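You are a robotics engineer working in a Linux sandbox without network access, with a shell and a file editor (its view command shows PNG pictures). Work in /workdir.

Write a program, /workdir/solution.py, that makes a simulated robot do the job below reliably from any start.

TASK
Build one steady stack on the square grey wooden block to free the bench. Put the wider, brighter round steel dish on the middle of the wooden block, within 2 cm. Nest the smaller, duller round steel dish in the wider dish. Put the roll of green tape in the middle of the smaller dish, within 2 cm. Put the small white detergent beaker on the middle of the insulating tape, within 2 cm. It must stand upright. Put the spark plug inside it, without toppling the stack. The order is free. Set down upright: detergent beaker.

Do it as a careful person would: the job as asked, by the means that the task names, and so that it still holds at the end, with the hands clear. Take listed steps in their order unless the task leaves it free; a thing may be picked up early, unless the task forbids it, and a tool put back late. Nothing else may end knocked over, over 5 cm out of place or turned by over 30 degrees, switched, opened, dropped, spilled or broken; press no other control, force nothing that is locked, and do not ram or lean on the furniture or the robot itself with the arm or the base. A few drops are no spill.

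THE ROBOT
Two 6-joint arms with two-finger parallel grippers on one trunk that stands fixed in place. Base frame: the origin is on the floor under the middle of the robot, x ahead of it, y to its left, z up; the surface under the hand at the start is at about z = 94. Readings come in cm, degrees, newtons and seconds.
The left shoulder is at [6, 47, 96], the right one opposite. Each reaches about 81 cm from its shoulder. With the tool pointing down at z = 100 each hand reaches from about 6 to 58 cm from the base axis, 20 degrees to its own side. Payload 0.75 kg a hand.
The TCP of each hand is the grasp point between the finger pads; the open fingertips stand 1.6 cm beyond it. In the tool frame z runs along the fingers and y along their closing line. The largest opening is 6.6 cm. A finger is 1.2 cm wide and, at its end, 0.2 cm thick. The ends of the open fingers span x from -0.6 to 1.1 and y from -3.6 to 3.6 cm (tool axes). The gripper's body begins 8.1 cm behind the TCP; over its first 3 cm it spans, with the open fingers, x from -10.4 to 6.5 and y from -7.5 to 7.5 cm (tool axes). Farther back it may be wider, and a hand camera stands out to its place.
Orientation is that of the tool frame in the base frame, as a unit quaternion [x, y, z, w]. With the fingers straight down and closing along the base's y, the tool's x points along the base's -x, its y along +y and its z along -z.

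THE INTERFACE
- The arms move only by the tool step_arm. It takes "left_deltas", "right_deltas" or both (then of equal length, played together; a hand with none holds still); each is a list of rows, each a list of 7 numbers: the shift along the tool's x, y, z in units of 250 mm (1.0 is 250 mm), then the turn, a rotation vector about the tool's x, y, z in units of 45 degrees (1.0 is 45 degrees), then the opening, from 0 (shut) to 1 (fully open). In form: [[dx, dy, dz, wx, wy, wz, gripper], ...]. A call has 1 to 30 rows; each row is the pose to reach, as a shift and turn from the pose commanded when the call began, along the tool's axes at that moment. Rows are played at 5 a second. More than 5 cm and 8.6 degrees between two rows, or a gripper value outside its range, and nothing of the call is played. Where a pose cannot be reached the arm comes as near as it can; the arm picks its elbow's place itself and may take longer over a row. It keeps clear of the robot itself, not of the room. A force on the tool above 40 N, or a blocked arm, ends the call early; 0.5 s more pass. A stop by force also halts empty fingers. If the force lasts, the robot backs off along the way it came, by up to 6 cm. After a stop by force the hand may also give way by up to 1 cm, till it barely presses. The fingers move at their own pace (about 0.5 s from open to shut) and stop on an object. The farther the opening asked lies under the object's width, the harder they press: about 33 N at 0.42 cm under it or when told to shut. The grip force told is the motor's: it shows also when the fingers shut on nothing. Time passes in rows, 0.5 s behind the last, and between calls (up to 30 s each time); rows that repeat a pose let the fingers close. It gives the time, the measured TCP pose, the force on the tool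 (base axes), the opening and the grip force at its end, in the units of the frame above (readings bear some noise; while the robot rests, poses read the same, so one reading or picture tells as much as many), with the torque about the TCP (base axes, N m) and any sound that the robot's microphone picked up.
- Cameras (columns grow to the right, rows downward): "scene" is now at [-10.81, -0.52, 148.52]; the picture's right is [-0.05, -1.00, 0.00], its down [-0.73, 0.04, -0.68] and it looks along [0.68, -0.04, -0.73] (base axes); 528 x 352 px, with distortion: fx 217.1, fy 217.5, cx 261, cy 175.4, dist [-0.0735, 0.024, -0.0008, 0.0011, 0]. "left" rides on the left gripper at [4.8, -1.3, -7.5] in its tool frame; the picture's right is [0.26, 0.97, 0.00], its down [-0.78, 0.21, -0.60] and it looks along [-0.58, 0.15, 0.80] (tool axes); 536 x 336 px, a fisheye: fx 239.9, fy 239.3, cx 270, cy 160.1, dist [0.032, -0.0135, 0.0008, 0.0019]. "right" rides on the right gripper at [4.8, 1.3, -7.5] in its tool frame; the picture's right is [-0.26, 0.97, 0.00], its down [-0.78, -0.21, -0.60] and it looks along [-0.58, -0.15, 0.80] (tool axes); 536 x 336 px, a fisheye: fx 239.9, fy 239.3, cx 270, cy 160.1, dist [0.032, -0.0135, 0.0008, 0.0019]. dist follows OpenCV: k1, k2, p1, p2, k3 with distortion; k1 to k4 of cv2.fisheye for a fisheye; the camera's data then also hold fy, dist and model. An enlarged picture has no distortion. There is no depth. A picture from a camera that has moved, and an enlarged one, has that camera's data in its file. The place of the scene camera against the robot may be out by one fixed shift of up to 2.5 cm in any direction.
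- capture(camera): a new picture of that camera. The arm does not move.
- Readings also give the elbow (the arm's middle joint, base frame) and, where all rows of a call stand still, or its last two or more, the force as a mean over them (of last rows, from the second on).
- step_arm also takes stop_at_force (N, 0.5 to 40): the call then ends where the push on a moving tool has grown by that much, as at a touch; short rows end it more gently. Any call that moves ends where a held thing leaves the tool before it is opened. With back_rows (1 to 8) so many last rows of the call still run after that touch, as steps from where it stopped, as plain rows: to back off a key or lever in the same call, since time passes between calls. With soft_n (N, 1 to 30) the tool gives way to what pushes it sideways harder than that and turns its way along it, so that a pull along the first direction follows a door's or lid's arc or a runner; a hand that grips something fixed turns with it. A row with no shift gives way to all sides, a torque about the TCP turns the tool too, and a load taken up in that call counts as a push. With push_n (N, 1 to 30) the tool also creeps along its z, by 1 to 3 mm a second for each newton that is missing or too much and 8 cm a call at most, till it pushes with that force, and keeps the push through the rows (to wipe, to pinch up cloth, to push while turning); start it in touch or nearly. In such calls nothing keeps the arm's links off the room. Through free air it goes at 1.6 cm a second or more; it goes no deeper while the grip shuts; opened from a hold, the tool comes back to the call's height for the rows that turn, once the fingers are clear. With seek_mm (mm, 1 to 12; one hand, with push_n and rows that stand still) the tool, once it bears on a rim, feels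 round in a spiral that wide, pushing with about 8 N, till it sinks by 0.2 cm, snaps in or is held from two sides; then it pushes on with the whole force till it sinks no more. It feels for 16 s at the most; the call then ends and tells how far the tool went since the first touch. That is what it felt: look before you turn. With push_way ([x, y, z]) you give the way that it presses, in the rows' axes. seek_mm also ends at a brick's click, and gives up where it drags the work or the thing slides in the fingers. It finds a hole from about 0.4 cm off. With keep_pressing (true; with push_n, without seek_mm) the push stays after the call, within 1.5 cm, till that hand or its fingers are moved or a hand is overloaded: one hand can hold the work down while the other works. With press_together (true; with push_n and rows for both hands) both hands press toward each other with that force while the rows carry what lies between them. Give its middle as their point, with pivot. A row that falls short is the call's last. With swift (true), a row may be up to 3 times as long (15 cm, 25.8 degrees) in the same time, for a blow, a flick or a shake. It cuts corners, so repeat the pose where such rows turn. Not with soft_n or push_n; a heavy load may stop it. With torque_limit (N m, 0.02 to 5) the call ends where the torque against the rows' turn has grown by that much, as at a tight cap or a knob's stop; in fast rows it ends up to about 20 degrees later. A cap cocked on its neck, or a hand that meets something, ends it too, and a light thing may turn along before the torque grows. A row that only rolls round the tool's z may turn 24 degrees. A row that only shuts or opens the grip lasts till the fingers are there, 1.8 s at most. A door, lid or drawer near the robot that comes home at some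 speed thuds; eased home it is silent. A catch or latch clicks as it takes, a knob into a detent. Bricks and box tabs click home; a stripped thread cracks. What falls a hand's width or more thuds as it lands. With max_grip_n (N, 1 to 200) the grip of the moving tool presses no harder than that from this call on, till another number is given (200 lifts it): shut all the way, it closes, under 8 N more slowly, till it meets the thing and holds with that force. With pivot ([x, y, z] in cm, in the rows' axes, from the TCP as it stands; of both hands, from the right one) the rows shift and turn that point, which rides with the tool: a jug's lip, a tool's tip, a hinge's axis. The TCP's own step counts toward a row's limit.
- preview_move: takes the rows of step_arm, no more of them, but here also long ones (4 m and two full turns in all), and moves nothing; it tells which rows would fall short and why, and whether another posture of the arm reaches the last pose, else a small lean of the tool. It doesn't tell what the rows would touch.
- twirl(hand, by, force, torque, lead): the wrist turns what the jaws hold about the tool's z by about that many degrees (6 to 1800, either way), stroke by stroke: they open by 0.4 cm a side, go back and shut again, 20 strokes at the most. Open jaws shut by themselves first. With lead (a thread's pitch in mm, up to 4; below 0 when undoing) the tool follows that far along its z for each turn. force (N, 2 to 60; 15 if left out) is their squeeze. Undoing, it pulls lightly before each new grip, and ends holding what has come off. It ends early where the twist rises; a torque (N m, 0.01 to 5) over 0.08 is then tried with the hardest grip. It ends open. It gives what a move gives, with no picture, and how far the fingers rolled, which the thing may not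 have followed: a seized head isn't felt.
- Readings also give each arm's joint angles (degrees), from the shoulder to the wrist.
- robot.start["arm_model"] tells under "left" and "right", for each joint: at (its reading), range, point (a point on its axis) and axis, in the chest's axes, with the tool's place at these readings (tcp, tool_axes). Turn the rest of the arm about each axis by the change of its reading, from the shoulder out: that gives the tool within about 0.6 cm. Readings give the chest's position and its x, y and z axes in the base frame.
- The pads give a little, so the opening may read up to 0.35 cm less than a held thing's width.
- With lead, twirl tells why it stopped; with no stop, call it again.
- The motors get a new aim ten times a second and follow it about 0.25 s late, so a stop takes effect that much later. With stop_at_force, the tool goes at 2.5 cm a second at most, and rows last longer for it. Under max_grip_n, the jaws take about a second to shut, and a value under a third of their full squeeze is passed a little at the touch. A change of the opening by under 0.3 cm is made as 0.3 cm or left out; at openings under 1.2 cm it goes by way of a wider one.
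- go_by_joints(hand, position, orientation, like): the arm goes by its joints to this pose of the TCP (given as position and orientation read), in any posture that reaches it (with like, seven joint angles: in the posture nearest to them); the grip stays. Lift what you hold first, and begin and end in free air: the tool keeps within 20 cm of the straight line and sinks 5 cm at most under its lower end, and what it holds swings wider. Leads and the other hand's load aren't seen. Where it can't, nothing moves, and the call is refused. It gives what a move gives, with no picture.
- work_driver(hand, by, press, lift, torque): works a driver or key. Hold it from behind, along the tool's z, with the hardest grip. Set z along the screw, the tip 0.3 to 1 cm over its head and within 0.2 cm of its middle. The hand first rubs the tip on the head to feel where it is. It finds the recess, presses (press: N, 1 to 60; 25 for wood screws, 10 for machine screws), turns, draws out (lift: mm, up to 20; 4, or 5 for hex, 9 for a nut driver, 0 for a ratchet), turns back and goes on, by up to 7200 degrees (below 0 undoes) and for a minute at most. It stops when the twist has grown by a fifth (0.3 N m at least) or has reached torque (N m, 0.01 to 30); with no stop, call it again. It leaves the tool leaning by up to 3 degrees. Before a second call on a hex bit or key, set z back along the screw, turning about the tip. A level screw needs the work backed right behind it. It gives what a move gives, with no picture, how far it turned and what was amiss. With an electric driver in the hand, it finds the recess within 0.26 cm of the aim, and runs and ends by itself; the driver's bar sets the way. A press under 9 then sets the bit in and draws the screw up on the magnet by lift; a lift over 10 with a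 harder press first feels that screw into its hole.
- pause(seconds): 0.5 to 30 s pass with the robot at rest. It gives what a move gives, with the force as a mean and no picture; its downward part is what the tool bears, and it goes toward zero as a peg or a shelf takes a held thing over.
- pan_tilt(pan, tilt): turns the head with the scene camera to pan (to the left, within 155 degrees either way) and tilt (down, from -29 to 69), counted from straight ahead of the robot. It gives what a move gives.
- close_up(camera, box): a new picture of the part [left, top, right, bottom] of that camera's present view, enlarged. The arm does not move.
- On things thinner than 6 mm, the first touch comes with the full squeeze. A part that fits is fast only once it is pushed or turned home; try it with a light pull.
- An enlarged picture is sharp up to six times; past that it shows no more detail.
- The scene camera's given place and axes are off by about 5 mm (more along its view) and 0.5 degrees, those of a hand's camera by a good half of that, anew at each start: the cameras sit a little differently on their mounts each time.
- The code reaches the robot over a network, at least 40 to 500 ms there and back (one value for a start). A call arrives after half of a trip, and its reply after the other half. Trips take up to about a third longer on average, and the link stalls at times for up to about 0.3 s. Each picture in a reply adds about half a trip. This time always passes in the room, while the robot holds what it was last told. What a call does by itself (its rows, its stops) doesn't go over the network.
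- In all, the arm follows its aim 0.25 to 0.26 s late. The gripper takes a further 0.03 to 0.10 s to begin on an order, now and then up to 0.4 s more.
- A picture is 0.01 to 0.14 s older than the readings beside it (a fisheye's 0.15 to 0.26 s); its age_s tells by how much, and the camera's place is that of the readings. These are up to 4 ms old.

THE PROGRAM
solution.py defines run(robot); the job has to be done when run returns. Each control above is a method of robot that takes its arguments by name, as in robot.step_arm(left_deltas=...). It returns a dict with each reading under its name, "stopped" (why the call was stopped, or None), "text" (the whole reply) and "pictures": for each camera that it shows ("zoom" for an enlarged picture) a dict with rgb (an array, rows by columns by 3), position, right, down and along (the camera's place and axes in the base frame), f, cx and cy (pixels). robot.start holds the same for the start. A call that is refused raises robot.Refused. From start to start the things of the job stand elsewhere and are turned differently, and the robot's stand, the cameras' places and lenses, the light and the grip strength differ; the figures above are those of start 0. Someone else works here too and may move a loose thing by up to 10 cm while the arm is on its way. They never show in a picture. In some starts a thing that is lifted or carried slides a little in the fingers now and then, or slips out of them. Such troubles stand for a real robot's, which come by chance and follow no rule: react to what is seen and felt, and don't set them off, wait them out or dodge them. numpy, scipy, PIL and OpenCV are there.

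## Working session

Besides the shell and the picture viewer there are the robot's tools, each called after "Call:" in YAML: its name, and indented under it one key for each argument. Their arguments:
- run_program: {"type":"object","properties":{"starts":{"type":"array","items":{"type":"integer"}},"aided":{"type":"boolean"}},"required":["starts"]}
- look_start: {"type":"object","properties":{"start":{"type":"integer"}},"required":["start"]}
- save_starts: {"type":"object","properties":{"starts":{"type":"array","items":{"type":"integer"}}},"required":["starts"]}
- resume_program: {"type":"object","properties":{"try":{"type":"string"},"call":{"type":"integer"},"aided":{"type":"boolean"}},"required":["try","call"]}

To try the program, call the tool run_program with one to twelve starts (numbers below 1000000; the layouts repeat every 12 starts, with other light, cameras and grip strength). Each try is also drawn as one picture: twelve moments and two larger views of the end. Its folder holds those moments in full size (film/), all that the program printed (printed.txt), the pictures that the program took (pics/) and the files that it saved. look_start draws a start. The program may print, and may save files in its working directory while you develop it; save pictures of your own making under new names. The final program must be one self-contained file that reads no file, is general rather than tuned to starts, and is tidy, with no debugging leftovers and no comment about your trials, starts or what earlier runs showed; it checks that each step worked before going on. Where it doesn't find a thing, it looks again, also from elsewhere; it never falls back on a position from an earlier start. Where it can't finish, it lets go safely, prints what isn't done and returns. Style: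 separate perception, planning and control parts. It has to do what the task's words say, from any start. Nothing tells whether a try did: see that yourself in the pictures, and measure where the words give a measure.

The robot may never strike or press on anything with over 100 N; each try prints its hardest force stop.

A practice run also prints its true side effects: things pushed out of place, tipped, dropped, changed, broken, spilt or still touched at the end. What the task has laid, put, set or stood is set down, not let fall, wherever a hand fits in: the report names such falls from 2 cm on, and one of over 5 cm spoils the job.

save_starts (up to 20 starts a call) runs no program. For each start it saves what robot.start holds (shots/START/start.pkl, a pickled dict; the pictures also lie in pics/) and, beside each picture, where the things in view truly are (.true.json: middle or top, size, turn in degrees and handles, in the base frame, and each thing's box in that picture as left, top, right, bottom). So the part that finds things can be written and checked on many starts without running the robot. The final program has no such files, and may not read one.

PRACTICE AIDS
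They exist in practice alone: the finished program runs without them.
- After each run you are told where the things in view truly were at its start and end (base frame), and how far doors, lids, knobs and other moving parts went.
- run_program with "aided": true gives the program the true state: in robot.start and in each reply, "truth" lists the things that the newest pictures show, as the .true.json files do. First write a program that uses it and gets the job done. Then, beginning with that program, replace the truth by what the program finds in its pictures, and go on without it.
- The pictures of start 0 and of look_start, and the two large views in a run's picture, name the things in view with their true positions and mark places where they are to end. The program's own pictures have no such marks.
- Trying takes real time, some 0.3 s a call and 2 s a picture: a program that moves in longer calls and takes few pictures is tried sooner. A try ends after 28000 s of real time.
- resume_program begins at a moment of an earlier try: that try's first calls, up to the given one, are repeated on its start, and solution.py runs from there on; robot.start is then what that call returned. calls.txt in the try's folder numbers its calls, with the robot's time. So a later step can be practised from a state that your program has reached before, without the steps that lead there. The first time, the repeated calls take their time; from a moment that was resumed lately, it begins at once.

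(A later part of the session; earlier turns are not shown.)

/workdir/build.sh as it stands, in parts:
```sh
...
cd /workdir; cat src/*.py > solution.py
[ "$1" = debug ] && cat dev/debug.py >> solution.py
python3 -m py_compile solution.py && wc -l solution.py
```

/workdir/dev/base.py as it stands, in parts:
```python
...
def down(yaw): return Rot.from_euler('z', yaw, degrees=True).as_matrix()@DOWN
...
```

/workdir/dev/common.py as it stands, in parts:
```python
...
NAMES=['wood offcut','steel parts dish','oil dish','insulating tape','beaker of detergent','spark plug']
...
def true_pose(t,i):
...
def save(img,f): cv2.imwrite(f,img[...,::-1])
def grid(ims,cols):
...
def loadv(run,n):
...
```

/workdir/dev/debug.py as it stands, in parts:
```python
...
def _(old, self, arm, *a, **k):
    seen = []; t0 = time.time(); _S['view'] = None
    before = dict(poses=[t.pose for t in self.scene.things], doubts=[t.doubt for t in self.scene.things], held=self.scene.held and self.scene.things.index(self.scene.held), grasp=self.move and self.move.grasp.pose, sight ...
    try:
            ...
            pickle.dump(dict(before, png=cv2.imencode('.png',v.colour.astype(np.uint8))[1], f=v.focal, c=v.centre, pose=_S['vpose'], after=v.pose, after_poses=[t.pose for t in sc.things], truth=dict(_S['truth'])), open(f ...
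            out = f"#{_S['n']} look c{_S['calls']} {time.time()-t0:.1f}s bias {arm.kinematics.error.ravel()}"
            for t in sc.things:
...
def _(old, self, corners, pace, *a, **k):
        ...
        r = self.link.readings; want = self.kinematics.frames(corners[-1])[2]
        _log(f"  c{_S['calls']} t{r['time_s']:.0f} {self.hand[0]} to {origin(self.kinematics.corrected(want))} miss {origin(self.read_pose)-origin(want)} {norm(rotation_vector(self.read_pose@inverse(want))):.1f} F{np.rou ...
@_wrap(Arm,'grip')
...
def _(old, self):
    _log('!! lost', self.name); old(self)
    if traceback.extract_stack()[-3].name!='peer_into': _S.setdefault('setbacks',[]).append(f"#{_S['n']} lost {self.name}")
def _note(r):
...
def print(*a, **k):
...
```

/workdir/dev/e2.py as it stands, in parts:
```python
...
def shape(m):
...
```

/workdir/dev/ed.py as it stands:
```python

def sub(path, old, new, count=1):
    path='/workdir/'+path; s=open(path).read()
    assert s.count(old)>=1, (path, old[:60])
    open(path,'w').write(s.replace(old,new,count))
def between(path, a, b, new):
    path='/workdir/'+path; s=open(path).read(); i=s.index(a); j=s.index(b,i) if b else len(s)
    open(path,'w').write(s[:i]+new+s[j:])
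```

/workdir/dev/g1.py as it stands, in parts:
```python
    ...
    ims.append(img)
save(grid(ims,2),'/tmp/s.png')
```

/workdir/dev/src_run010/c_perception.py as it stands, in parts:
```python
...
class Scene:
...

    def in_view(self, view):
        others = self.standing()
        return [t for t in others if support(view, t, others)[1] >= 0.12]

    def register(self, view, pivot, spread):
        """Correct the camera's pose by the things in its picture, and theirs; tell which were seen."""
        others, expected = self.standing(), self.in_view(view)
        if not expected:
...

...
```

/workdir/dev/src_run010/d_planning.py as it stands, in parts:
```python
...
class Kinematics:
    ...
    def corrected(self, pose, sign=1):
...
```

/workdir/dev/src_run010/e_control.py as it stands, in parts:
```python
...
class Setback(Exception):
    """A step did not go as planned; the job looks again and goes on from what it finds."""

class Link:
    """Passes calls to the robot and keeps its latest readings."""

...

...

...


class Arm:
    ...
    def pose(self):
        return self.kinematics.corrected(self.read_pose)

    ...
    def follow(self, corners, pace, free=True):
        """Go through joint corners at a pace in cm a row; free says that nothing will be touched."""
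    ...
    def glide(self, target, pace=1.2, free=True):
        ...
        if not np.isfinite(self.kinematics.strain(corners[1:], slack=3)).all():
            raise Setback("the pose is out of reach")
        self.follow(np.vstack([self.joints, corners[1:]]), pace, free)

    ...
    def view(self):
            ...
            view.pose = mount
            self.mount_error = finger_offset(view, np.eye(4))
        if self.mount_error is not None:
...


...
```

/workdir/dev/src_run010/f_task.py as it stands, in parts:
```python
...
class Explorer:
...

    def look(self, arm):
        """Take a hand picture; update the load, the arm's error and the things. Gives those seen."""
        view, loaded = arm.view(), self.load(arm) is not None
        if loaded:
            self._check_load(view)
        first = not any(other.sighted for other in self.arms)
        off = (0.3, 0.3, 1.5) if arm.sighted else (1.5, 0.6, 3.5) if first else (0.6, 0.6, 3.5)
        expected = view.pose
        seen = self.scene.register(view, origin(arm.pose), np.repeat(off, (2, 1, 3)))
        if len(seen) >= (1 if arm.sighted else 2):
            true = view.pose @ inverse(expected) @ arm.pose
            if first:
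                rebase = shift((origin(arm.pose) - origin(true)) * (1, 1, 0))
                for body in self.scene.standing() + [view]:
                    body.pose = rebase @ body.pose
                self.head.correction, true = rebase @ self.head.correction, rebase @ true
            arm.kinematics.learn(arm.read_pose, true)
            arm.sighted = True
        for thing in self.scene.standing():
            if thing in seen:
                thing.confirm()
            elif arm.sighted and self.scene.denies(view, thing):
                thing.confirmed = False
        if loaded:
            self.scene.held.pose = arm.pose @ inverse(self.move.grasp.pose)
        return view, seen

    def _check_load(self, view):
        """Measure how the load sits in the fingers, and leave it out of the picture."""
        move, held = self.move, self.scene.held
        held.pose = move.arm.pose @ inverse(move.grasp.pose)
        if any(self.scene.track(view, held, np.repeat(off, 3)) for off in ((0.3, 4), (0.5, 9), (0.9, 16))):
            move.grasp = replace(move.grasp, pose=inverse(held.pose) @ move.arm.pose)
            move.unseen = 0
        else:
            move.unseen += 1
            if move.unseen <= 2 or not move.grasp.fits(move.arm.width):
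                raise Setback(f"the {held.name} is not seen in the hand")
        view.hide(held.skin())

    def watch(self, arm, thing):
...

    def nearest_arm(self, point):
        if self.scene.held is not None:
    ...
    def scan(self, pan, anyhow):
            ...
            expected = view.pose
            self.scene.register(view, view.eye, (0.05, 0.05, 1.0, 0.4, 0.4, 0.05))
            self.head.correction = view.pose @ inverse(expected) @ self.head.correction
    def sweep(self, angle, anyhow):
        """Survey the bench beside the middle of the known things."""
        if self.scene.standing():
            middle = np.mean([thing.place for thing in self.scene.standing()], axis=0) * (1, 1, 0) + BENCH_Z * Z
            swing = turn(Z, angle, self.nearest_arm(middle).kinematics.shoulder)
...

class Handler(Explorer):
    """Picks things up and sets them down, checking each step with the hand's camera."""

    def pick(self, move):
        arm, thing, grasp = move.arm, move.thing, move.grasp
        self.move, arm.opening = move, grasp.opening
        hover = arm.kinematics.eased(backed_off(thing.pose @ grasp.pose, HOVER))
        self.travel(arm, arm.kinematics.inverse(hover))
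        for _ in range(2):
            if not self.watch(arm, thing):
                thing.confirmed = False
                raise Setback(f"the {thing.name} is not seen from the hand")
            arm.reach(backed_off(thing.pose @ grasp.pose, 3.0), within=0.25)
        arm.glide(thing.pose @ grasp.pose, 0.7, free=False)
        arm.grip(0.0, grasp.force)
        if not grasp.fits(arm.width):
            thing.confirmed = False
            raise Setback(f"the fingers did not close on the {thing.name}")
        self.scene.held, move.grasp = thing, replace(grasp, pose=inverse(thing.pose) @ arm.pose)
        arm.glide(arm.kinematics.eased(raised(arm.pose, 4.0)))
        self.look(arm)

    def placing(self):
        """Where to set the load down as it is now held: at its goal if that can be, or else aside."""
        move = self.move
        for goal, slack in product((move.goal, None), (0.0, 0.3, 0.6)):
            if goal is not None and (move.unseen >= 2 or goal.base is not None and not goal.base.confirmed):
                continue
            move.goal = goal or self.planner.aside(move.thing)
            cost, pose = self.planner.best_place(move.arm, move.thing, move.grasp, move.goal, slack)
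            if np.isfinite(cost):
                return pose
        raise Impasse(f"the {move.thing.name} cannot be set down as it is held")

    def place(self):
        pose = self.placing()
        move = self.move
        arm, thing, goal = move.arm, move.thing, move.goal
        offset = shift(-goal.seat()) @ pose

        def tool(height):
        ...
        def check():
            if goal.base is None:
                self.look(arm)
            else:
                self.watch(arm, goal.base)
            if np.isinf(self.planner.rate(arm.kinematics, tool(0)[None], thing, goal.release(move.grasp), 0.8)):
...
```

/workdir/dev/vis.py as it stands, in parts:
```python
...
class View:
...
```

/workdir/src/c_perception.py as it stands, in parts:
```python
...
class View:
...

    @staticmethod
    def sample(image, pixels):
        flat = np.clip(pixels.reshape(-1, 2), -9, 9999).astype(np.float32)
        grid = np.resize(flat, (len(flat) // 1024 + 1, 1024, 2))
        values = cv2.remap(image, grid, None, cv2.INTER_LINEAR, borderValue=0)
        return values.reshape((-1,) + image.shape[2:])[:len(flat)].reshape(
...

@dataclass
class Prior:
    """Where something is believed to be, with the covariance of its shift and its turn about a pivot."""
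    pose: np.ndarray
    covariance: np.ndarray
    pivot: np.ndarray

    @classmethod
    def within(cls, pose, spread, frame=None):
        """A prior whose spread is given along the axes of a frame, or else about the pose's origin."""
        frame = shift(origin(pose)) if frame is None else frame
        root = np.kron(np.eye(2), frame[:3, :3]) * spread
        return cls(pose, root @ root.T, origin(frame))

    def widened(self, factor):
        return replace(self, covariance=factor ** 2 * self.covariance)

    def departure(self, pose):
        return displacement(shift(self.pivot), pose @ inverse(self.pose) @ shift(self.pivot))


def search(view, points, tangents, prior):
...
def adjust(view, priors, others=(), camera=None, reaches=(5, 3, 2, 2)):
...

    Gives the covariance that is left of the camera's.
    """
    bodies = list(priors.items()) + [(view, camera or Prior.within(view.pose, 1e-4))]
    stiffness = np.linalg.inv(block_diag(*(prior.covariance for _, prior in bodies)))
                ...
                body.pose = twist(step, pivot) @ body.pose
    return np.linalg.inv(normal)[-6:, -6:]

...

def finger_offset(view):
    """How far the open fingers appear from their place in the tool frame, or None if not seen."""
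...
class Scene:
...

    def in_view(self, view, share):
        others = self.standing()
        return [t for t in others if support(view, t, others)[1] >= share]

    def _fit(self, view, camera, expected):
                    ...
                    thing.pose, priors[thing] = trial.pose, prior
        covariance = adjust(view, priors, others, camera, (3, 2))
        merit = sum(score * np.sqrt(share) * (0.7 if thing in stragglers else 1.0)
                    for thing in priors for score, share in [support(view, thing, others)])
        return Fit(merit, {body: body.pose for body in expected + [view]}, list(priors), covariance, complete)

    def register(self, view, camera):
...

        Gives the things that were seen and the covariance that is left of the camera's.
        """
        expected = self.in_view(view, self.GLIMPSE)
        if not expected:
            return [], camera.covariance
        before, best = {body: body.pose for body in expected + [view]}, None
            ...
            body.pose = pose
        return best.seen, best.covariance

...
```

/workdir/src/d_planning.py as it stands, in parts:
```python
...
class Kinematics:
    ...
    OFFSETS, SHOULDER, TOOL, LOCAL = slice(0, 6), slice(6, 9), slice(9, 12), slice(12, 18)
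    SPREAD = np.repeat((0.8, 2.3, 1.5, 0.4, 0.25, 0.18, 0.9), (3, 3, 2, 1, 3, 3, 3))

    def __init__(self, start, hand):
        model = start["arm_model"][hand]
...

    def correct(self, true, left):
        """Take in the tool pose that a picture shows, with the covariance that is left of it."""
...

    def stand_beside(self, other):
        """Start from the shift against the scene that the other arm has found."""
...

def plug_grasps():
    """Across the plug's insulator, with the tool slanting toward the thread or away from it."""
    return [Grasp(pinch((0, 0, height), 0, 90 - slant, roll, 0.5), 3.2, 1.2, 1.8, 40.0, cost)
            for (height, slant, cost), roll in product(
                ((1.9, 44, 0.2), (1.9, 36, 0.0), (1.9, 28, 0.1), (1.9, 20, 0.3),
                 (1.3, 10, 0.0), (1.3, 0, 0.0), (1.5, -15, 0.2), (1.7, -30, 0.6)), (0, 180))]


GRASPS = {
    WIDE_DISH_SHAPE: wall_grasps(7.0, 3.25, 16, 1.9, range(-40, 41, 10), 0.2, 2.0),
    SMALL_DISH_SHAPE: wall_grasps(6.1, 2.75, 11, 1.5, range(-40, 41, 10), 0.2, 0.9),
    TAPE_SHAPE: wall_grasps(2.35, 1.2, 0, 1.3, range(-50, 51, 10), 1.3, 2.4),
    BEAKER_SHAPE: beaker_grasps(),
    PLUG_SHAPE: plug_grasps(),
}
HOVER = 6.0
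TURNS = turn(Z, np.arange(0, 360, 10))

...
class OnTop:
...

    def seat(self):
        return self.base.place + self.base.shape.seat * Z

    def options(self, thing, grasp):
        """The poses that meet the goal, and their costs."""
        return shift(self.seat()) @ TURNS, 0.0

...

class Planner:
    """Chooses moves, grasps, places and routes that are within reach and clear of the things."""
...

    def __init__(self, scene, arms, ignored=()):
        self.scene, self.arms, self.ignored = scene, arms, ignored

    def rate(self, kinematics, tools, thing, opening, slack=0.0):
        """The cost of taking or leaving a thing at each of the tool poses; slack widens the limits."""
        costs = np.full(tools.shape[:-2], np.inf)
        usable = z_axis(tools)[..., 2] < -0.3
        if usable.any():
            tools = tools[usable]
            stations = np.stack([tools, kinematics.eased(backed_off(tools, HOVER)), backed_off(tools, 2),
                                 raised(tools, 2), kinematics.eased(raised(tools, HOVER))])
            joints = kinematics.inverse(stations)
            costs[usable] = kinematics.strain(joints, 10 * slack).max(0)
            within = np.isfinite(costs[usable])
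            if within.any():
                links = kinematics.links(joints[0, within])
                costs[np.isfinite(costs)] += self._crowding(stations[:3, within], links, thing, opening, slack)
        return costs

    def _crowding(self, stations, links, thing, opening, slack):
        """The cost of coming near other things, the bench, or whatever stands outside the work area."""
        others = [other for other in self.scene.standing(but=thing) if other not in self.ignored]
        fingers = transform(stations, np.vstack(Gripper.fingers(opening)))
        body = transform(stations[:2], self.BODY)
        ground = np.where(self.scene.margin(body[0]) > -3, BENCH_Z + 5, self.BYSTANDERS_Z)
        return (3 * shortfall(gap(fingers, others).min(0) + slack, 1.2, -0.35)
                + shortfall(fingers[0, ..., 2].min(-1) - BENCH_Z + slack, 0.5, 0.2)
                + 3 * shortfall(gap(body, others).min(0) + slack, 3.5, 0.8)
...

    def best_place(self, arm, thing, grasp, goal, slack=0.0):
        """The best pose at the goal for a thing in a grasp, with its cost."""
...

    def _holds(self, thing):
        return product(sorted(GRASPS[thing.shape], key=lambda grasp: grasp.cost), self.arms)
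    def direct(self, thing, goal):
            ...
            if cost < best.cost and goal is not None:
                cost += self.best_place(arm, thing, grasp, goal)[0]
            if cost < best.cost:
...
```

```bash
cd /workdir/dev && python3 - <<'EOF'
from ed import *
P='src/c_perception.py'; D='src/d_planning.py'; C='src/e_control.py'; T='src/f_task.py'
sub(P,"Gives the covariance that is left of the camera's.\n    \"\"\"\n    bodies","Gives the information (an inverse covariance) that the picture holds on the camera's pose.\n    \"\"\"\n    bodies")
sub(P,"return np.linalg.inv(normal)[-6:, -6:]","return np.linalg.inv(np.linalg.inv(normal)[-6:, -6:]) - stiffness[-6:, -6:]")
sub(P,"    covariance: np.ndarray\n    complete","    information: np.ndarray\n    complete")
sub(P,"covariance = adjust(view, priors, others, camera, (3, 2))","information = adjust(view, priors, others, camera, (3, 2))")
sub(P,"list(priors), covariance, complete)","list(priors), information, complete)")
sub(P,"Gives the things that were seen and the covariance that is left of the camera's.","Gives the things that were seen and the information gained on the camera's pose.")
sub(P,"return [], camera.covariance","return [], np.zeros((6, 6))")
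sub(P,"return best.seen, best.covariance","return best.seen, best.information")
between(D,"    def correct(self, true, left):","    def stand_beside",'''    def correct(self, true, information):
        """Take in the tool pose that a picture shows, with the information that it holds."""
        sensitivity = self._sensitivity()
        cross = self.covariance @ sensitivity.T
        expected = sensitivity @ cross
        for _ in range(2):
            miss = displacement(self.forward(self.posture), true)
            self.error = self.error + cross @ np.linalg.solve(expected, miss)
        weight = np.linalg.solve(np.eye(6) + information @ (expected + self.MISFIT), information)
        self.covariance = self.covariance - cross @ weight @ cross.T

''')
sub(D,"(3, 3, 2, 1, 3, 3, 3))\n","(3, 3, 2, 1, 3, 3, 3))\n    MISFIT = np.diag(np.repeat((0.15, 0.7), 3) ** 2)\n")
between(D,"def plug_grasps():","HOVER = 6.0",'''def plug_grasps():
    """Across the plug's insulator; the hand's camera sees most from the side of the thread."""
    return [Grasp(pinch((0, 0, height), 0, 90 - slant, roll, 0.7), 3.2, 1.2, 1.8, 40.0, cost + blindness)
            for (height, slant, cost), (roll, blindness) in product(
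                ((1.9, 44, 0.2), (1.9, 36, 0.0), (1.9, 28, 0.1), (1.9, 20, 0.3),
                 (1.3, 10, 0.0), (1.3, 0, 0.0), (1.5, -15, 0.2), (1.7, -30, 0.6)), ((0, 1.2), (180, 0.0)))]


GRASPS = {
    WIDE_DISH_SHAPE: wall_grasps(6.96, 3.1, 16, 2.2, range(-40, 41, 10), 0.2, 2.0),
    SMALL_DISH_SHAPE: wall_grasps(6.1, 2.75, 11, 1.5, range(-40, 41, 10), 0.2, 0.9),
    TAPE_SHAPE: wall_grasps(2.35, 1.2, 0, 1.3, range(-50, 51, 10), 1.3, 2.4),
    BEAKER_SHAPE: beaker_grasps(),
    PLUG_SHAPE: plug_grasps(),
}
''')
sub(D,"HOVER = 6.0\n","HOVER, APPROACH = 6.0, 3.0\n")
sub(D,'''    def seat(self):
        return self.base.place + self.base.shape.seat * Z

''','')
s=open('/workdir/'+D).read().replace('self.seat()','self.base.seat()'); open('/workdir/'+D,'w').write(s)
sub(D,'''    @staticmethod
    def seat():
        return BENCH_Z * Z

''','')
between(D,'@dataclass\nclass Move:','class Planner','''@dataclass
class Move:
    """A pick and place.

    pickup is the tool's pose at the grip, and floor the height at which the thing rested.
    looks counts the pictures of it in the hand, unseen the latest of them that failed to
    show it, and setbacks the failed tries to set it down.
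    """
    cost: float
    thing: Thing = None
    goal: object = None
    arm: object = None
    grasp: Grasp = None
    pickup: np.ndarray = None
    floor: float = BENCH_Z
    looks: int = 0
    unseen: int = 0
    setbacks: int = 0


''')
between(D,'    def __init__(self, scene, arms, ignored=()):','    def _crowding','''    def __init__(self, scene, arms, ignored=()):
        self.scene, self.arms, self.ignored = scene, arms, ignored
        self.failed = []

    def rate(self, kinematics, tools, thing, opening, slack=0.0):
        """The cost of taking or leaving a thing at each of the tool poses; slack widens the limits."""
        costs = np.full(tools.shape[:-2], np.inf)
        usable = z_axis(tools)[..., 2] < -0.3
        if usable.any():
            tools = tools[usable]
            stations = np.stack([tools, kinematics.eased(backed_off(tools, HOVER)), backed_off(tools, APPROACH),
                                 raised(tools, 2), kinematics.eased(raised(tools, HOVER))])
            joints = kinematics.inverse(stations)
            costs[usable] = kinematics.strain(joints, min(10 * slack, 3)).max(0) + self._repetition(tools)
            within = np.isfinite(costs[usable])
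            if within.any():
                links = kinematics.links(joints[0, within])
                costs[np.isfinite(costs)] += self._crowding(stations[:3, within], links, thing, opening, slack)
        return costs

    def _repetition(self, tools):
        """The cost of trying again what has failed."""
        apart = [displacement(failed, tools) / np.repeat((2.0, 12.0), 3) for failed in self.failed]
        return sum(0.8 * np.exp(-norm(offset) ** 2) for offset in apart)

''')
sub(D,"BENCH_Z + slack, 0.5, 0.2)","BENCH_Z + slack, 0.3, 0.05)")
between(D,'    def best_place(self','    def _holds','''    def place_costs(self, arm, thing, grasp, goal, slack=0.0):
        """The cost of each of a goal's options for a thing in a grasp."""
        poses, extra = goal.options(thing, grasp)
        return extra + self.rate(arm.kinematics, poses @ grasp.pose, thing, goal.release(grasp), slack)

''')
sub(D,"self.best_place(arm, thing, grasp, goal)[0]","self.place_costs(arm, thing, grasp, goal).min()",2)
sub(C,"self.kinematics.corrected(self.read_pose)","self.kinematics.forward(self.joints)")
sub(C,"finger_offset(view, np.eye(4))","finger_offset(view)")

between(T,'    def look(self, arm):','    def nearest_arm','''    def look(self, arm):
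        """Take a hand picture; update the load, the arm's error and the things. Gives those seen."""
        covariance = arm.kinematics.predict(arm.joints)
        view, loaded = arm.view(), self.load(arm) is not None
        if loaded:
            self._check_load(view)
        mount = inverse(arm.pose) @ view.pose
        seen, information = self.scene.register(view, Prior(view.pose, covariance, origin(arm.pose)))
        if len(seen) >= 2 or any(arm.sighted or thing.sightings for thing in seen):
            arm.kinematics.correct(view.pose @ inverse(mount), information)
            arm.sighted = True
            for other in self.arms:
                if not other.sighted:
                    other.kinematics.stand_beside(arm.kinematics)
        for thing in self.scene.standing() if arm.sighted else []:
            if thing in seen:
                self.scene.confirm(thing)
            elif self.scene.denies(view, thing):
                thing.confirmed = False
        if loaded:
            self.scene.held.pose = arm.pose @ inverse(self.move.grasp.pose)
        return view, seen

    def _check_load(self, view):
        """Measure how the load sits in the fingers, and leave it out of the picture."""
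        move, held = self.move, self.scene.held
        held.pose, move.looks = move.arm.pose @ inverse(move.grasp.pose), move.looks + 1
        if self.scene.track(view, held, move.arm.pose @ shift(Gripper.TIP), fresh=move.looks == 1):
            move.grasp = replace(move.grasp, pose=inverse(held.pose) @ move.arm.pose)
            move.unseen = 0
        else:
            move.unseen += 1
            if move.unseen <= 2 or not move.grasp.fits(move.arm.width):
                raise Setback(f"the {held.name} is not seen in the hand")
        view.hide(held.skin())

    def watch(self, arm, thing):
        """Make sure from where the hand is that a thing is in its place, and that nothing near has moved.

        Gives what is seen of the thing's pile.
        """
        view, seen = self.look(arm)
        pile, others = self.scene.pile(thing), self.scene.standing()
        glimpsed = [other for other in pile if other in self.scene.in_view(view)]
        if glimpsed and all(support(view, other, others)[0] < other.proof for other in glimpsed):
            thing.confirmed = False
        for other in others:
            if (not other.confirmed and norm(other.place - thing.place) < 16
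                    and other.on_bench() and self.scene.pile(other) == [other]):
                before = other.place
                if self.scene.find(view, other, before, 13) and norm(other.place - before) > 1:
                    raise Setback(f"the {other.name} has moved")
        if not thing.confirmed:
            raise Setback(f"the {thing.name} is not seen in its place")
        return [other for other in pile if other in seen]

''')
sub(P,'''    def in_view(self, view, share):
        others = self.standing()
        return [t for t in others if support(view, t, others)[1] >= share]''','''    def in_view(self, view):
        others = self.standing()
        return [t for t in others if support(view, t, others)[1] >= self.GLIMPSE]''')
sub(P,"self.in_view(view, self.GLIMPSE)","self.in_view(view)")
sub(T,"self.scene.register(view, view.eye, (0.05, 0.05, 1.0, 0.4, 0.4, 0.05))","self.scene.register(view, Prior.within(view.pose, (0.2, 0.2, 0.8, 0.3, 0.3, 0.1)))")
between(T,'        if self.scene.standing():\n            middle','            swing =','''        known = [thing for thing in self.scene.standing() if thing.confirmed] or self.scene.standing()
        if known:
            middle = np.mean([thing.place for thing in known], axis=0) * (1, 1, 0) + BENCH_Z * Z
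''')
between(T,'class Handler(Explorer):',None,'''class Handler(Explorer):
    """Picks things up and sets them down, checking each step with the hand's camera."""

    def pick(self, move):
        arm, thing, grasp = move.arm, move.thing, move.grasp
        self.move, arm.opening = move, grasp.opening
        move.pickup, move.floor = thing.pose @ grasp.pose, thing.skin()[:, 2].min()
        self.travel(arm, arm.kinematics.inverse(arm.kinematics.eased(backed_off(move.pickup, HOVER))))
        for _ in range(2):
            if thing not in self.watch(arm, thing):
                thing.confirmed = False
                raise Setback(f"the {thing.name} is not seen from the hand")
            arm.reach(backed_off(thing.pose @ grasp.pose, APPROACH), within=0.25)
        arm.glide(thing.pose @ grasp.pose, 0.7, free=False)
        arm.grip(0.0, grasp.force)
        if not grasp.fits(arm.width):
            thing.expect(thing.pose, thing.level)
            raise Setback(f"the fingers did not close on the {thing.name}")
        self.scene.held, move.pickup = thing, arm.pose
        move.grasp = replace(grasp, pose=inverse(thing.pose) @ arm.pose)
        arm.glide(arm.kinematics.eased(raised(arm.pose, 4.0)))
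        self.look(arm)

    def placing(self):
        """Choose how to set the load down as it is now held: at its goal if that can be, or else aside.

        Gives which of the goal's options to take and the slack that it needs, or None.
        """
        move = self.move
        ready = move.goal.base is None or move.goal.base.confirmed
        for aside in (False, True) if ready and move.unseen < 2 and move.setbacks < 4 else (True,):
            move.goal = self.planner.aside(move.thing) if aside else move.goal
            for slack in (0.0, 0.3, 0.6):
                costs = self.planner.place_costs(move.arm, move.thing, move.grasp, move.goal, slack)
                if np.isfinite(costs.min()):
                    return costs.argmin(), slack
        return None

    def place(self):
        move, plan = self.move, self.placing()
        if plan is None or move.setbacks > 6:
            self.put_back()
            return
        arm, thing, goal, (choice, slack) = move.arm, move.thing, move.goal, plan

        def tool(height):
            return raised(goal.options(thing, move.grasp)[0][choice] @ move.grasp.pose, height)

        def check():
            seen = self.look(arm) if goal.base is None else self.watch(arm, goal.base)
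            if np.isinf(self.planner.place_costs(arm, thing, move.grasp, goal, slack + 0.4)[choice]):
                raise Setback(f"the {thing.name} has shifted in the hand")
            return seen

        self.travel(arm, arm.kinematics.inverse(arm.kinematics.eased(tool(HOVER + 2))))
        seen = check()
        arm.reach(arm.kinematics.eased(tool(3.5)), within=0.2)
        if not check() and not seen and move.setbacks == 0:
            goal.base.confirmed = False
            raise Setback(f"the {goal.base.name} is hidden from the hand")
        for _ in range(3):
            arm.reach(tool(1.5), within=0.2)
            check()
            if arm.is_at(tool(1.5), 0.35):
                break
        self.leave(tool(-0.15), goal.release(move.grasp))

    def put_back(self):
        """Lower the load, as it hangs in the fingers, on to the place it came from."""
        move, arm = self.move, self.move.arm
        tool = raised(move.pickup, move.floor - transform(move.pickup, self.load(arm))[:, 2].min())
        self.travel(arm, arm.kinematics.inverse(arm.kinematics.eased(raised(tool, HOVER))))
        self.leave(tool, move.grasp.opening)

    def leave(self, tool, opening):
        """Lower the hand to a pose, let go of the load, get clear and look at it."""
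        move, arm = self.move, self.move.arm
        arm.glide(tool, 0.5, free=False)
        arm.release(opening)
        self.scene.held = None
        move.thing.expect(tool @ inverse(move.grasp.pose))
        self.withdraw()
        self.move = None
        self.look(arm)

    def withdraw(self):
        """Take the hand up and away from what it was about to take or to leave."""
        arm = self.move.arm
        way = backed_off if self.scene.held is None else raised
        try:
            arm.glide(arm.kinematics.eased(way(arm.pose, HOVER)))
        except OutOfReach:
            arm.follow([arm.joints, arm.joints - (0, 8, 0, 0, 0, 0)], 1.2)

    def regain(self):
        """After a setback in a move, find out whether the load is still in the hand, and get clear."""
        move, held = self.move, self.scene.held
        if move is None:
            return
        if held is None:
            self.planner.failed.append(move.pickup)
        else:
            move.setbacks += 1
            move.arm.grip(0.0)
            held.pose = move.arm.pose @ inverse(move.grasp.pose)
            if not move.grasp.fits(move.arm.width):
                self.scene.held = None
                held.lose()
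        if self.scene.held is None and move.arm.opening == 0:
            move.arm.release(move.grasp.release)
        try:
            if self.planner.is_low(move.arm.pose):
                self.withdraw()
        finally:
            self.move = None if self.scene.held is None else move


class Job(Handler):
    """Builds the stack from the bottom up, and repairs it where it is not as it should be."""

    STEPS = 32
    FRESH, SETTLED = 1.1, 1.7

    def __init__(self, robot):
        super().__init__(robot)
        self.pieces = self.scene.things[1:]
        self.cup, self.plug = self.pieces[-2:]
        self.goals = {thing: (Inside if thing is self.plug else OnTop)(base)
                      for base, thing in zip(self.scene.things, self.pieces)}
        self.hemmed_in = None
        self.cup_in_doubt = False
        self.looks = [(self.scan, 0), (self.sweep, 0), (self.sweep, 25), (self.sweep, -25), (self.scan, 30),
                      (self.scan, -30), (self.sweep, 48), (self.sweep, -48)]

    def meets_goal(self, thing, within=SETTLED):
        goal = self.goals[thing]
        return {thing, goal.base} <= set(self.scene.standing()) and goal.met_by(thing, within)

    def stacked(self):
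        """The things that are in their places, from the bottom up."""
        done = list(takewhile(self.meets_goal, self.pieces))
        return done if not done or self.meets_goal(done[-1], self.FRESH) else done[:-1]

    def next_move(self, stacked):
        """Clear the stack of what lies in it out of turn, or else add the next thing to it."""
        self.scene.widen_area()
        if self.meets_goal(self.plug):
            self.plug.lose()
            self.cup_in_doubt = True
        strays = [thing for thing in self.pieces[len(stacked) + 1:] if thing.confirmed
                  and (thing is self.hemmed_in or not thing.on_bench())]
        thing = max(strays, key=lambda stray: stray.place[2], default=self.pieces[len(stacked)])
        move = (self.planner.direct(thing, self.planner.aside(thing)) if strays
                else self.planner.move(thing, self.goals[thing]))
        if not np.isfinite(move.cost) and stacked and np.isfinite(
                Planner(self.scene, self.arms, ignored=stacked).direct(thing, None).cost):
            self.hemmed_in = thing
            move = self.planner.direct(stacked[-1], self.planner.aside(stacked[-1]))
        if not np.isfinite(move.cost):
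            raise Impasse(f"no hand can take the {thing.name} to its place")
        return move

    def get_bearings(self):
        """Find the things with the head, and then with a hand, which calibrates its arm on them."""
        for count, (method, angle) in enumerate(self.looks):
            if not any(arm.sighted for arm in self.arms) or self.scene.missing() and count < 4:
                method(angle, False)
        if not any(arm.sighted for arm in self.arms):
            raise Impasse("the things of the job are not found")

    def peer_into_cup(self):
        """Look down into the beaker to see whether the plug is in it."""
        if self.plug.pose is not None:
            self.plug.lose()
        mouth = self.cup.place + self.cup.shape.height * Z
        for distance in (13, 17, 11):
            view, seen = self.look_at(self.nearest_arm(mouth), mouth, distance)
            if self.cup in seen and self.scene.find_inside(view, self.plug, self.cup):
                break

    def take_stock(self):
        """Make sure of the stack and of the next thing; gives the things that are in their places."""
        if not any(arm.sighted for arm in self.arms):
            self.get_bearings()
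        while True:
            wanted = self.scene.things[:len(self.stacked()) + 2]
            if self.cup_in_doubt and self.plug in wanted and self.locate(wanted[:-1], self.looks):
                self.cup_in_doubt = False
                self.peer_into_cup()
            if not self.locate(wanted, self.looks):
                raise Impasse("not found: " + ", ".join(t.name for t in wanted if not t.confirmed))
            if len(self.stacked()) + 1 < len(wanted) or len(wanted) == len(self.scene.things):
                return self.stacked()

    def advance(self):
        """Make one move; tell whether there is more to do."""
        if self.scene.held is None:
            stacked = self.take_stock()
            if len(stacked) == len(self.pieces):
                return False
            move = self.next_move(stacked)
            if not move.arm.sighted:
                self.look_at(move.arm, (move.thing.place + self.block.place) / 2, 28)
                return True
            self.pick(move)
        elif self.move.goal.base is not None:
            self.locate([self.move.goal.base], [])
        thing = self.move.thing
        self.cup_in_doubt |= isinstance(self.move.goal, Inside)
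        self.place()
        if thing is self.hemmed_in:
            self.hemmed_in = None
        return True

    def retire(self):
        """Leave the hands empty and clear of the bench."""
        if self.scene.held is not None:
            self.put_back()
        self.park(self.arms)
        return False

    def persist(self, step, times):
        """Repeat a step while it has more to do, getting clear after each setback."""
        for _ in range(times):
            try:
                self.regain()
                if not step():
                    return
            except Setback as setback:
                print(f"Looking again: {setback}.")

    def run(self):
        try:
            self.persist(self.advance, self.STEPS)
        except Impasse as impasse:
            print(f"Stopping: {impasse}.")
        self.persist(self.retire, 4)
        undone = [thing.name for thing in self.pieces[len(list(takewhile(self.meets_goal, self.pieces))):]]
        print("Not in place: " + ", ".join(undone) + "." if undone else "The stack is complete.")


def run(robot):
    Job(robot).run()
''')
sub(C,'''class Link:''','''class OutOfReach(Setback):
    """A pose lies beyond the arm's limits; the arm has not moved."""


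class Link:''')
sub(C,'raise Setback("the pose is out of reach")','raise OutOfReach("the pose is out of reach")')
B='dev/debug.py'
sub(B,"doubts=[t.doubt for t in self.scene.things]","state=[(t.level,t.sightings,t.confirmed) for t in self.scene.things], read=arm.read_pose, hand=arm.hand, error=arm.kinematics.error.copy(), cov=arm.kinematics.covariance.copy(), posture=arm.kinematics.posture")
sub(B,"bias {arm.kinematics.error.ravel()}","jump {displacement(before['tool'],arm.pose)}")
sub(B,"origin(self.kinematics.corrected(want))","origin(self.kinematics.forward(corners[-1]))")
sub(B,"!='peer_into'","not in ('peer_into_cup','next_move')")
sub(B,"name not in","name not in") if 0 else None
s=open('/workdir/'+B).read().replace("namenot in","name not in"); open('/workdir/'+B,'w').write(s)
EOF
cd /workdir && grep -n 'best_place\|corrected\|settle(' dev/p1.py src/*.py; ./build.sh debug && cat dev/p1.py
```

```text
dev/p1.py:25:        c2,pose=P.best_place(a,t,g,m.goal)
1999 solution.py
from common import *
import json
class FakeArm: pass
def setup(s):
    st=pickle.load(open(f'/workdir/shots/{s}/start.pkl','rb'))
    T={}
    for f in glob.glob(f'/workdir/shots/{s}/pics/*.true.json')+glob.glob(f'/workdir/shots/{s}/*.true.json'):
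        d=json.load(open(f)); d=d if isinstance(d,list) else d.get('things',d)
        for t in d: T.setdefault(t['name'],t)
    if any(n not in T for n in NAMES): T={**T,**load(f'006_start{s}')[1]}
    sc=Scene()
    for i,t in enumerate(sc.things): t.pose=true_pose(T[NAMES[i]],i); t.confirmed=True
    sc.widen_area(); arms=[]
    for h in('left','right'):
        a=FakeArm(); a.hand=h; a.kinematics=Kinematics(st,h); arms.append(a)
    return sc,arms
if __name__=='__main__':
  for s in map(int,sys.argv[1:]):
    sc,arms=setup(s); P=Planner(sc,arms)
    for base,t in zip(sc.things,sc.things[1:]):
      goal=(Inside if t.shape is PLUG_SHAPE else OnTop)(base)
      for k in range(3):
        t0=time.time(); m=P.move(t,goal); a,g=m.arm,m.grasp
        if a is None: print(s,t.name,'NONE'); t.pose=shift(goal.seat()); break
        c2,pose=P.best_place(a,t,g,m.goal)
        if m.cost>2 or m.goal is not goal or t.shape in(PLUG_SHAPE,BEAKER_SHAPE): print(s,f'{t.name[:6]} {a.hand[0]} {"" if m.goal is goal else "ASIDE"} c{m.cost:.1f} (st{g.cost:.1f} pl{c2:.1f}) tilt {angle_between(z_axis(t.pose@g.pose),-Z):.0f}/{angle_between(z_axis(pose@g.pose),-Z):.0f} camx {(pose@g.pose)[2,0]:.1f}',np.round(a.kinematics.inverse(t.pose@g.pose)).astype(int).tolist(),np.round(a.kinematics.inverse(pose@g.pose)).astype(int).tolist(),f'{time.time()-t0:.1f}s', (np.round(origin(pose)-m.goal.seat(),1).tolist(),round(angle_between(z_axis(pose),Z))) if t.shape is PLUG_SHAPE or m.goal is not goal else '')
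        t.pose=pose
        if m.goal is goal: break
```

```bash
cd /workdir/dev && python3 - <<'EOF'
from ed import *
T='src/f_task.py'
sub(T,'''            seen = self.look(arm) if goal.base is None else self.watch(arm, goal.base)
''','''            if goal.base is None:
                self.look(arm)
            assured = goal.base is None or self.watch(arm, goal.base)
''')
sub(T,"            return seen\n","            return assured\n")
sub(T,"        seen = check()\n","        assured = check()\n")
sub(T,"if not check() and not seen and","if not check() and not assured and")
sub('dev/p1.py',"c2,pose=P.best_place(a,t,g,m.goal)","c=P.place_costs(a,t,g,m.goal); c2=c.min(); pose=m.goal.options(t,g)[0][c.argmin()]")
sub('dev/p1.py',"np.round(origin(pose)-m.goal.seat(),1)","np.round(origin(pose)-(m.goal.base.seat() if m.goal.base else 0),1)")
sub('dev/p1.py',"shift(goal.seat())","shift(base.seat())")
sub('dev/p1.py',"if m.cost>2 or m.goal is not goal or t.shape in(PLUG_SHAPE,BEAKER_SHAPE)","if m.cost>2.5 or m.goal is not goal or t.shape in(PLUG_SHAPE,)")
EOF
cat > q1.py <<'EOF'
# plug candidates dataset: hand views + head mosaics
from common import *
import os
out=[]
def harvest(v,things,truth,tag,centre,reach):
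    sc=Scene(); sc.things=things; plug=things[5]; plug.pose=None; others=sc.standing()
    def allowed(p):
        f=norm((p-centre)[...,:2])<reach
        for o in others:
            if o.place[2]<95.5: f&=o.distance(p+.9*Z)>.6
        return f
    got=[]
    for pose in candidates(v,plug,plug.rests[:1],BENCH_Z,allowed,12):
        t=settled(v,plug,Prior.within(pose,1.2*STANDING),others); s,share=support(v,t,others)
        if s*min(1,share/.55)>.3: got.append((t.pose,s,share))
    if truth is not None and v.sample(v.clear,v.project(origin(truth)[None]))[0]:
        t=settled(v,plug,Prior.within(truth,[.6,.6,.01,.01,.01,3]),others); s,share=support(v,t,others)
        if share>.6: got.append((t.pose,s,share))
    for pose,s,share in got:
        d=99 if truth is None else norm((origin(pose)-origin(truth))[:2])
        kind='T' if d<1.5 and z_axis(pose)@z_axis(truth)>.95 else 'near' if d<5 else 'F'
        out.append(dict(tag=tag,pose=pose,s=s,share=share,kind=kind,view=v.pose.copy(),others=[t.pose for t in things]))
part=int(sys.argv[1])
if part==0:
  for s in (0,1,2,3,4,5,6,7,8,10,11,19):
    log,T=load(f'006_start{s}'); z=[e[2]['pictures']['zoom'] for e in log if e[0]=='close_up']
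    v=View(stitch(z[:6])); things=make_things(); off=[]
    for i in range(5):
        t=settled(v,things[i],Prior.within(true_pose(T[NAMES[i]],i),[1.5,1.5,.01,.1,.1,.1])); things[i].pose=t.pose
        if i in(1,3,4): off.append(t.place-origin(true_pose(T[NAMES[i]],i)))
    harvest(v,things,shift(np.median(off,0))@true_pose(T[NAMES[5]],5),('head',s),things[0].place,48)
else:
  for run in ('010_start0','010_start1','010_start4','010_start5','010_start6','010_start7','009_start2','009_start3'):
    for p in sorted(glob.glob(f'/workdir/runs/{run}/v*.pkl'))[::1 if '4' in run[-1] else 3]:
        n=int(p[-7:-4]); v,d=loadv(run,n); v.pose=d['after']; things=make_things(); off=[]
        for i,t in enumerate(things[:5]):
            t.pose=d['after_poses'][i]
            if t.pose is not None and i in (1,2,3,4) and i!=d['held']: off.append(t.place-origin(true_pose(d['truth'][NAMES[i]],i)))
        if d['held'] is not None:
            if d['held']==5: continue
            v.hide(things[d['held']].skin()); things[d['held']].pose=None
        T=d['truth'].get(NAMES[5]); tp=shift(np.median(off,0)*(1,1,0))@true_pose(T,5) if T and T['centre'][2]<96 else None
        harvest(v,things,tp,(run,n),v.aim(),40)
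pickle.dump(out,open(f'/tmp/plug{part}.pkl','wb')); print(len(out))
EOF
export OMP_NUM_THREADS=1; (python3 q1.py 0 > /tmp/a.txt 2>&1; python3 p1.py 0 1 2 3 4 5 6 7 8 9 10 11 >> /tmp/a.txt 2>&1 ) & timeout 570 python3 q1.py 1; cat /tmp/a.txt
```

```text
597
131
0 spark  l  c3.4 (st0.3 pl2.9) tilt 20/44 camx -0.7 [-54, 27, 80, 11, 56, 147] [-66, 42, 36, -3, 59, 4] 0.4s ([0.1, -0.3, 5.0], 26)
1 spark  l  c4.3 (st0.3 pl2.6) tilt 20/44 camx -0.7 [-25, 49, 44, 18, 95, 65] [-54, 3, 89, 39, 64, -64] 0.6s ([0.3, 0.0, 5.0], 26)
2 spark  r ASIDE c7.3 (st0.2 pl5.6) tilt 15/15 camx -0.3 [38, 48, 44, 14, 82, -67] [22, 9, 102, -14, 75, 117] 5.4s ([36.2, -38.1, 95.2], 90)
2 spark  r  c2.6 (st0.1 pl1.8) tilt 28/40 camx -0.6 [-6, 6, 109, 30, 70, 72] [64, 2, 89, -37, 73, 70] 0.3s ([0.3, 0.0, 4.8], 22)
3 spark  l  c3.8 (st0.3 pl2.6) tilt 22/44 camx -0.7 [-24, 53, 37, 22, 89, 64] [-58, 20, 69, 39, 69, -65] 0.3s ([0.3, 0.0, 5.0], 26)
4 spark  l  c3.9 (st0.3 pl2.6) tilt 20/44 camx -0.7 [-10, 30, 76, -21, 71, -96] [-64, 17, 73, 41, 72, -71] 0.3s ([0.3, 0.0, 5.0], 26)
5 spark  l  c3.3 (st0.1 pl1.8) tilt 28/40 camx -0.6 [-15, 19, 94, 9, 40, 163] [-64, 14, 75, 37, 74, -69] 0.3s ([0.3, 0.0, 4.8], 22)
6 spark  l  c5.0 (st0.3 pl2.6) tilt 22/44 camx -0.7 [11, 48, 45, -21, 95, -41] [-56, -4, 96, 39, 65, -66] 6.7s ([0.3, 0.0, 5.0], 26)
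7 spark  l  c4.1 (st0.1 pl1.8) tilt 30/40 camx -0.6 [27, 29, 80, 26, 86, 78] [42, -31, 114, -28, 68, 46] 0.3s ([0.3, 0.0, 4.8], 22)
8 spark  l  c2.7 (st0.1 pl1.8) tilt 28/40 camx -0.6 [-27, 46, 51, 20, 102, 47] [-60, 8, 82, 36, 71, -67] 0.3s ([0.3, 0.0, 4.8], 22)
9 spark  l  c3.9 (st0.3 pl2.6) tilt 22/44 camx -0.7 [-30, 10, 103, 8, 46, 134] [-70, 9, 82, 42, 75, -76] 0.3s ([0.3, 0.0, 5.0], 26)
10 spark  l  c5.8 (st0.3 pl2.6) tilt 22/44 camx -0.7 [-7, 56, 32, -21, 101, -41] [-47, -10, 102, 36, 60, -57] 5.4s ([0.3, 0.0, 5.0], 26)
11 tape l  c3.1 (st0.0 pl0.5) tilt 0/0 camx 0.0 [-34, 53, 34, 0, 93, 127] [-39, 22, 71, 0, 87, 121] 0.2s 
11 spark  l  c6.6 (st0.3 pl2.6) tilt 22/44 camx -0.7 [-20, 4, 110, -1, 44, 156] [-54, 9, 83, 39, 64, -64] 9.1s ([0.3, 0.0, 5.0], 26)
```

```bash
cd /workdir/dev && ls -la /tmp/plug*.pkl && cat > q2.py <<'EOF'
# rectified crops of plug candidates -> /tmp/plugcrops.pkl
from common import *
C=pickle.load(open('/tmp/plug0.pkl','rb'))+pickle.load(open('/tmp/plug1.pkl','rb'))
views={}
def view(tag):
    if tag not in views:
        views.clear()
        if tag[0]=='head':
            log,T=load(f'006_start{tag[1]}'); views[tag]=View(stitch([e[2]['pictures']['zoom'] for e in log if e[0]=='close_up'][:6]))
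        else:
            v,d=loadv(*tag); v.pose=d['after']
            if d['held'] is not None: h=make_things()[d['held']]; h.pose=d['after_poses'][d['held']]; v.hide(h.skin())
            views[tag]=v
    return views[tag]
if __name__=='__main__':
  plug=make_things()[5]
  for c in C:
    v=view(c['tag']); P=c['pose']; c['like']=float(plug.paleness(v,P)); c['dist']=norm(origin(P)-v.eye); c['ppc']=v.pixels_per_cm(origin(P))
    c['score']=c['s']*c['like']**.25*min(1,c['share']/.55)
    g=np.array([[(0,y,z) for z in np.linspace(-6,6,120)] for y in np.linspace(-3,3,60)])
    c['crop']=v.sample(v.colour,v.project(transform(P,g.reshape(-1,3)))).reshape(60,120,3).astype(np.uint8)
  pickle.dump(C,open('/tmp/plugcrops.pkl','wb'))
  rows=[]
  for kind,key,n in (('T',lambda c:c['score'],30),('F',lambda c:-c['score'],30),('near',lambda c:-c['score'],10)):
    S=sorted([c for c in C if c['kind']==kind],key=key); print(kind,len(S),np.percentile([c['score'] for c in S],[0,10,50,90,100]))
    for c in (S[:n] if kind!='T' else S[:20]+S[20::max(1,len(S)//12)][:10]):
        im=cv2.resize(c['crop'],(160,80)); cv2.putText(im,f"{c['kind'][0]} {c['s']:.2f} {c['like']:.2f} {c['dist']:.0f}",(1,11),0,.42,(255,255,0),1); rows.append(im)
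  save(grid(rows,10),'/tmp/s.png')
EOF
python3 q2.py
```

```text
-rw-r--r-- 1 agent agent  62088 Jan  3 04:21 /tmp/plug0.pkl
-rw-r--r-- 1 agent agent 311870 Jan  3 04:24 /tmp/plug1.pkl
T 111 [0.   0.44 0.6  0.65 0.69]
F 538 [0.   0.   0.3  0.39 0.56]
near 79 [0.   0.25 0.3  0.39 0.47]
```

View /tmp/s.png

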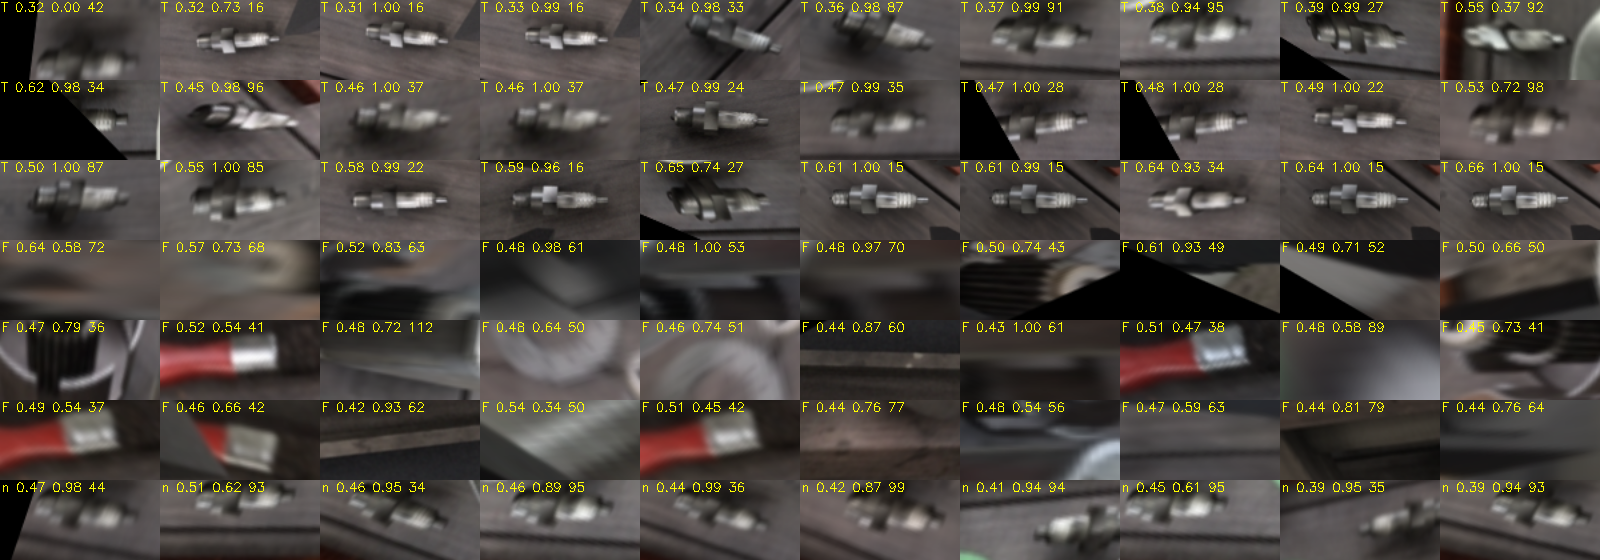

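```bash
cd /workdir/dev && cat > q3.py <<'EOF'
from q2 import *
C=pickle.load(open('/tmp/plugcrops.pkl','rb'))
patch=np.array([(-.15,0,z) for z in (1.3,1.7,2.1)])
sur=np.array([(0,s*y,z) for s in(-1,1) for y,z in((1.7,-4.2),(2.2,-2.8),(2.4,-1.6),(2.4,-.4),(2.0,.8),(1.7,2.0),(1.5,3.2),(1.1,4.4),(.5,4.9),(.6,-4.9))])
body=np.array([(0,0,z) for z in np.linspace(-3,3,7)])
F=[]
for c in C:
    v=view(c['tag']); P=c['pose']; px=lambda p:v.project(transform(P,p))
    L=v.sample(v.lightness,px(patch)); S=np.where(v.sample(v.clear,px(sur)),v.sample(v.lightness,px(sur)),v.backdrop); b=np.median(S)
    tint=np.log(v.colour+8); tint-=np.median(tint[v.clear>0],axis=0); ch=np.ptp(tint,axis=2)
    B=v.sample(v.lightness,px(body))
    w=origin(P)-v.eye
    F.append([L.mean()-b,np.abs(S-b).mean(),np.median(np.abs(S-b)),v.sample(ch,px(body)).mean(),v.sample(ch,px(body)).max(),b-v.backdrop,v.focal/norm(w),-w[2]/norm(w),(L.mean()-B[:3].mean()),c['s'],c['share']])
F=np.array(F); pickle.dump(F,open('/tmp/plugF.pkl','wb'))
kind=np.array([c['kind'] for c in C]); names='contrast surdev surmed chroma chromax back res elev ins-metal s share'.split()
for k,m in (('T',(kind=='T')&(F[:,9]>.36)&(F[:,10]>.7)),('F',(kind=='F')&(F[:,9]>.38)&(F[:,10]>.5))):
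    print(k,m.sum())
    for j,n in enumerate(names): print('  ',n.ljust(10),np.percentile(F[m,j],[0,5,25,50,75,95,100]))
EOF
python3 q3.py
```

```text
T 102
   contrast   [0.21 0.48 0.69 0.82 0.92 0.95 0.97]
   surdev     [0.08 0.09 0.14 0.18 0.2  0.28 0.41]
   surmed     [0.03 0.05 0.08 0.1  0.11 0.2  0.33]
   chroma     [0.02 0.03 0.05 0.08 0.13 0.16 0.17]
   chromax    [0.03 0.04 0.08 0.11 0.17 0.2  0.21]
   back       [-0.25 -0.05 -0.02  0.    0.01  0.12  0.29]
   res        [ 6.46  6.78  8.01 10.76 15.69 16.28 19.82]
   elev       [0.54 0.57 0.72 0.93 0.99 1.   1.  ]
   ins-metal  [-0.02  0.34  0.56  0.66  0.79  0.95  2.21]
   s          [0.37 0.46 0.58 0.61 0.64 0.66 0.69]
   share      [0.78 0.86 1.   1.   1.   1.   1.  ]
F 239
   contrast   [-1.27 -0.71  0.09  0.25  0.41  0.76  1.71]
   surdev     [0.04 0.09 0.15 0.24 0.33 0.47 0.62]
   surmed     [0.   0.02 0.08 0.15 0.25 0.4  0.55]
   chroma     [0.01 0.01 0.04 0.06 0.09 0.16 0.47]
   chromax    [0.01 0.02 0.06 0.1  0.14 0.41 1.05]
   back       [-0.99 -0.7  -0.34 -0.06  0.    0.11  0.19]
   res        [ 2.32  3.32  4.5   6.23  8.65 12.89 20.46]
   elev       [0.18 0.24 0.37 0.54 0.69 0.91 1.  ]
   ins-metal  [-1.52 -0.26  0.03  0.18  0.56  1.92  4.69]
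   s          [0.38 0.38 0.4  0.42 0.45 0.52 0.64]
   share      [0.5  0.56 0.9  1.   1.   1.   1.  ]
```

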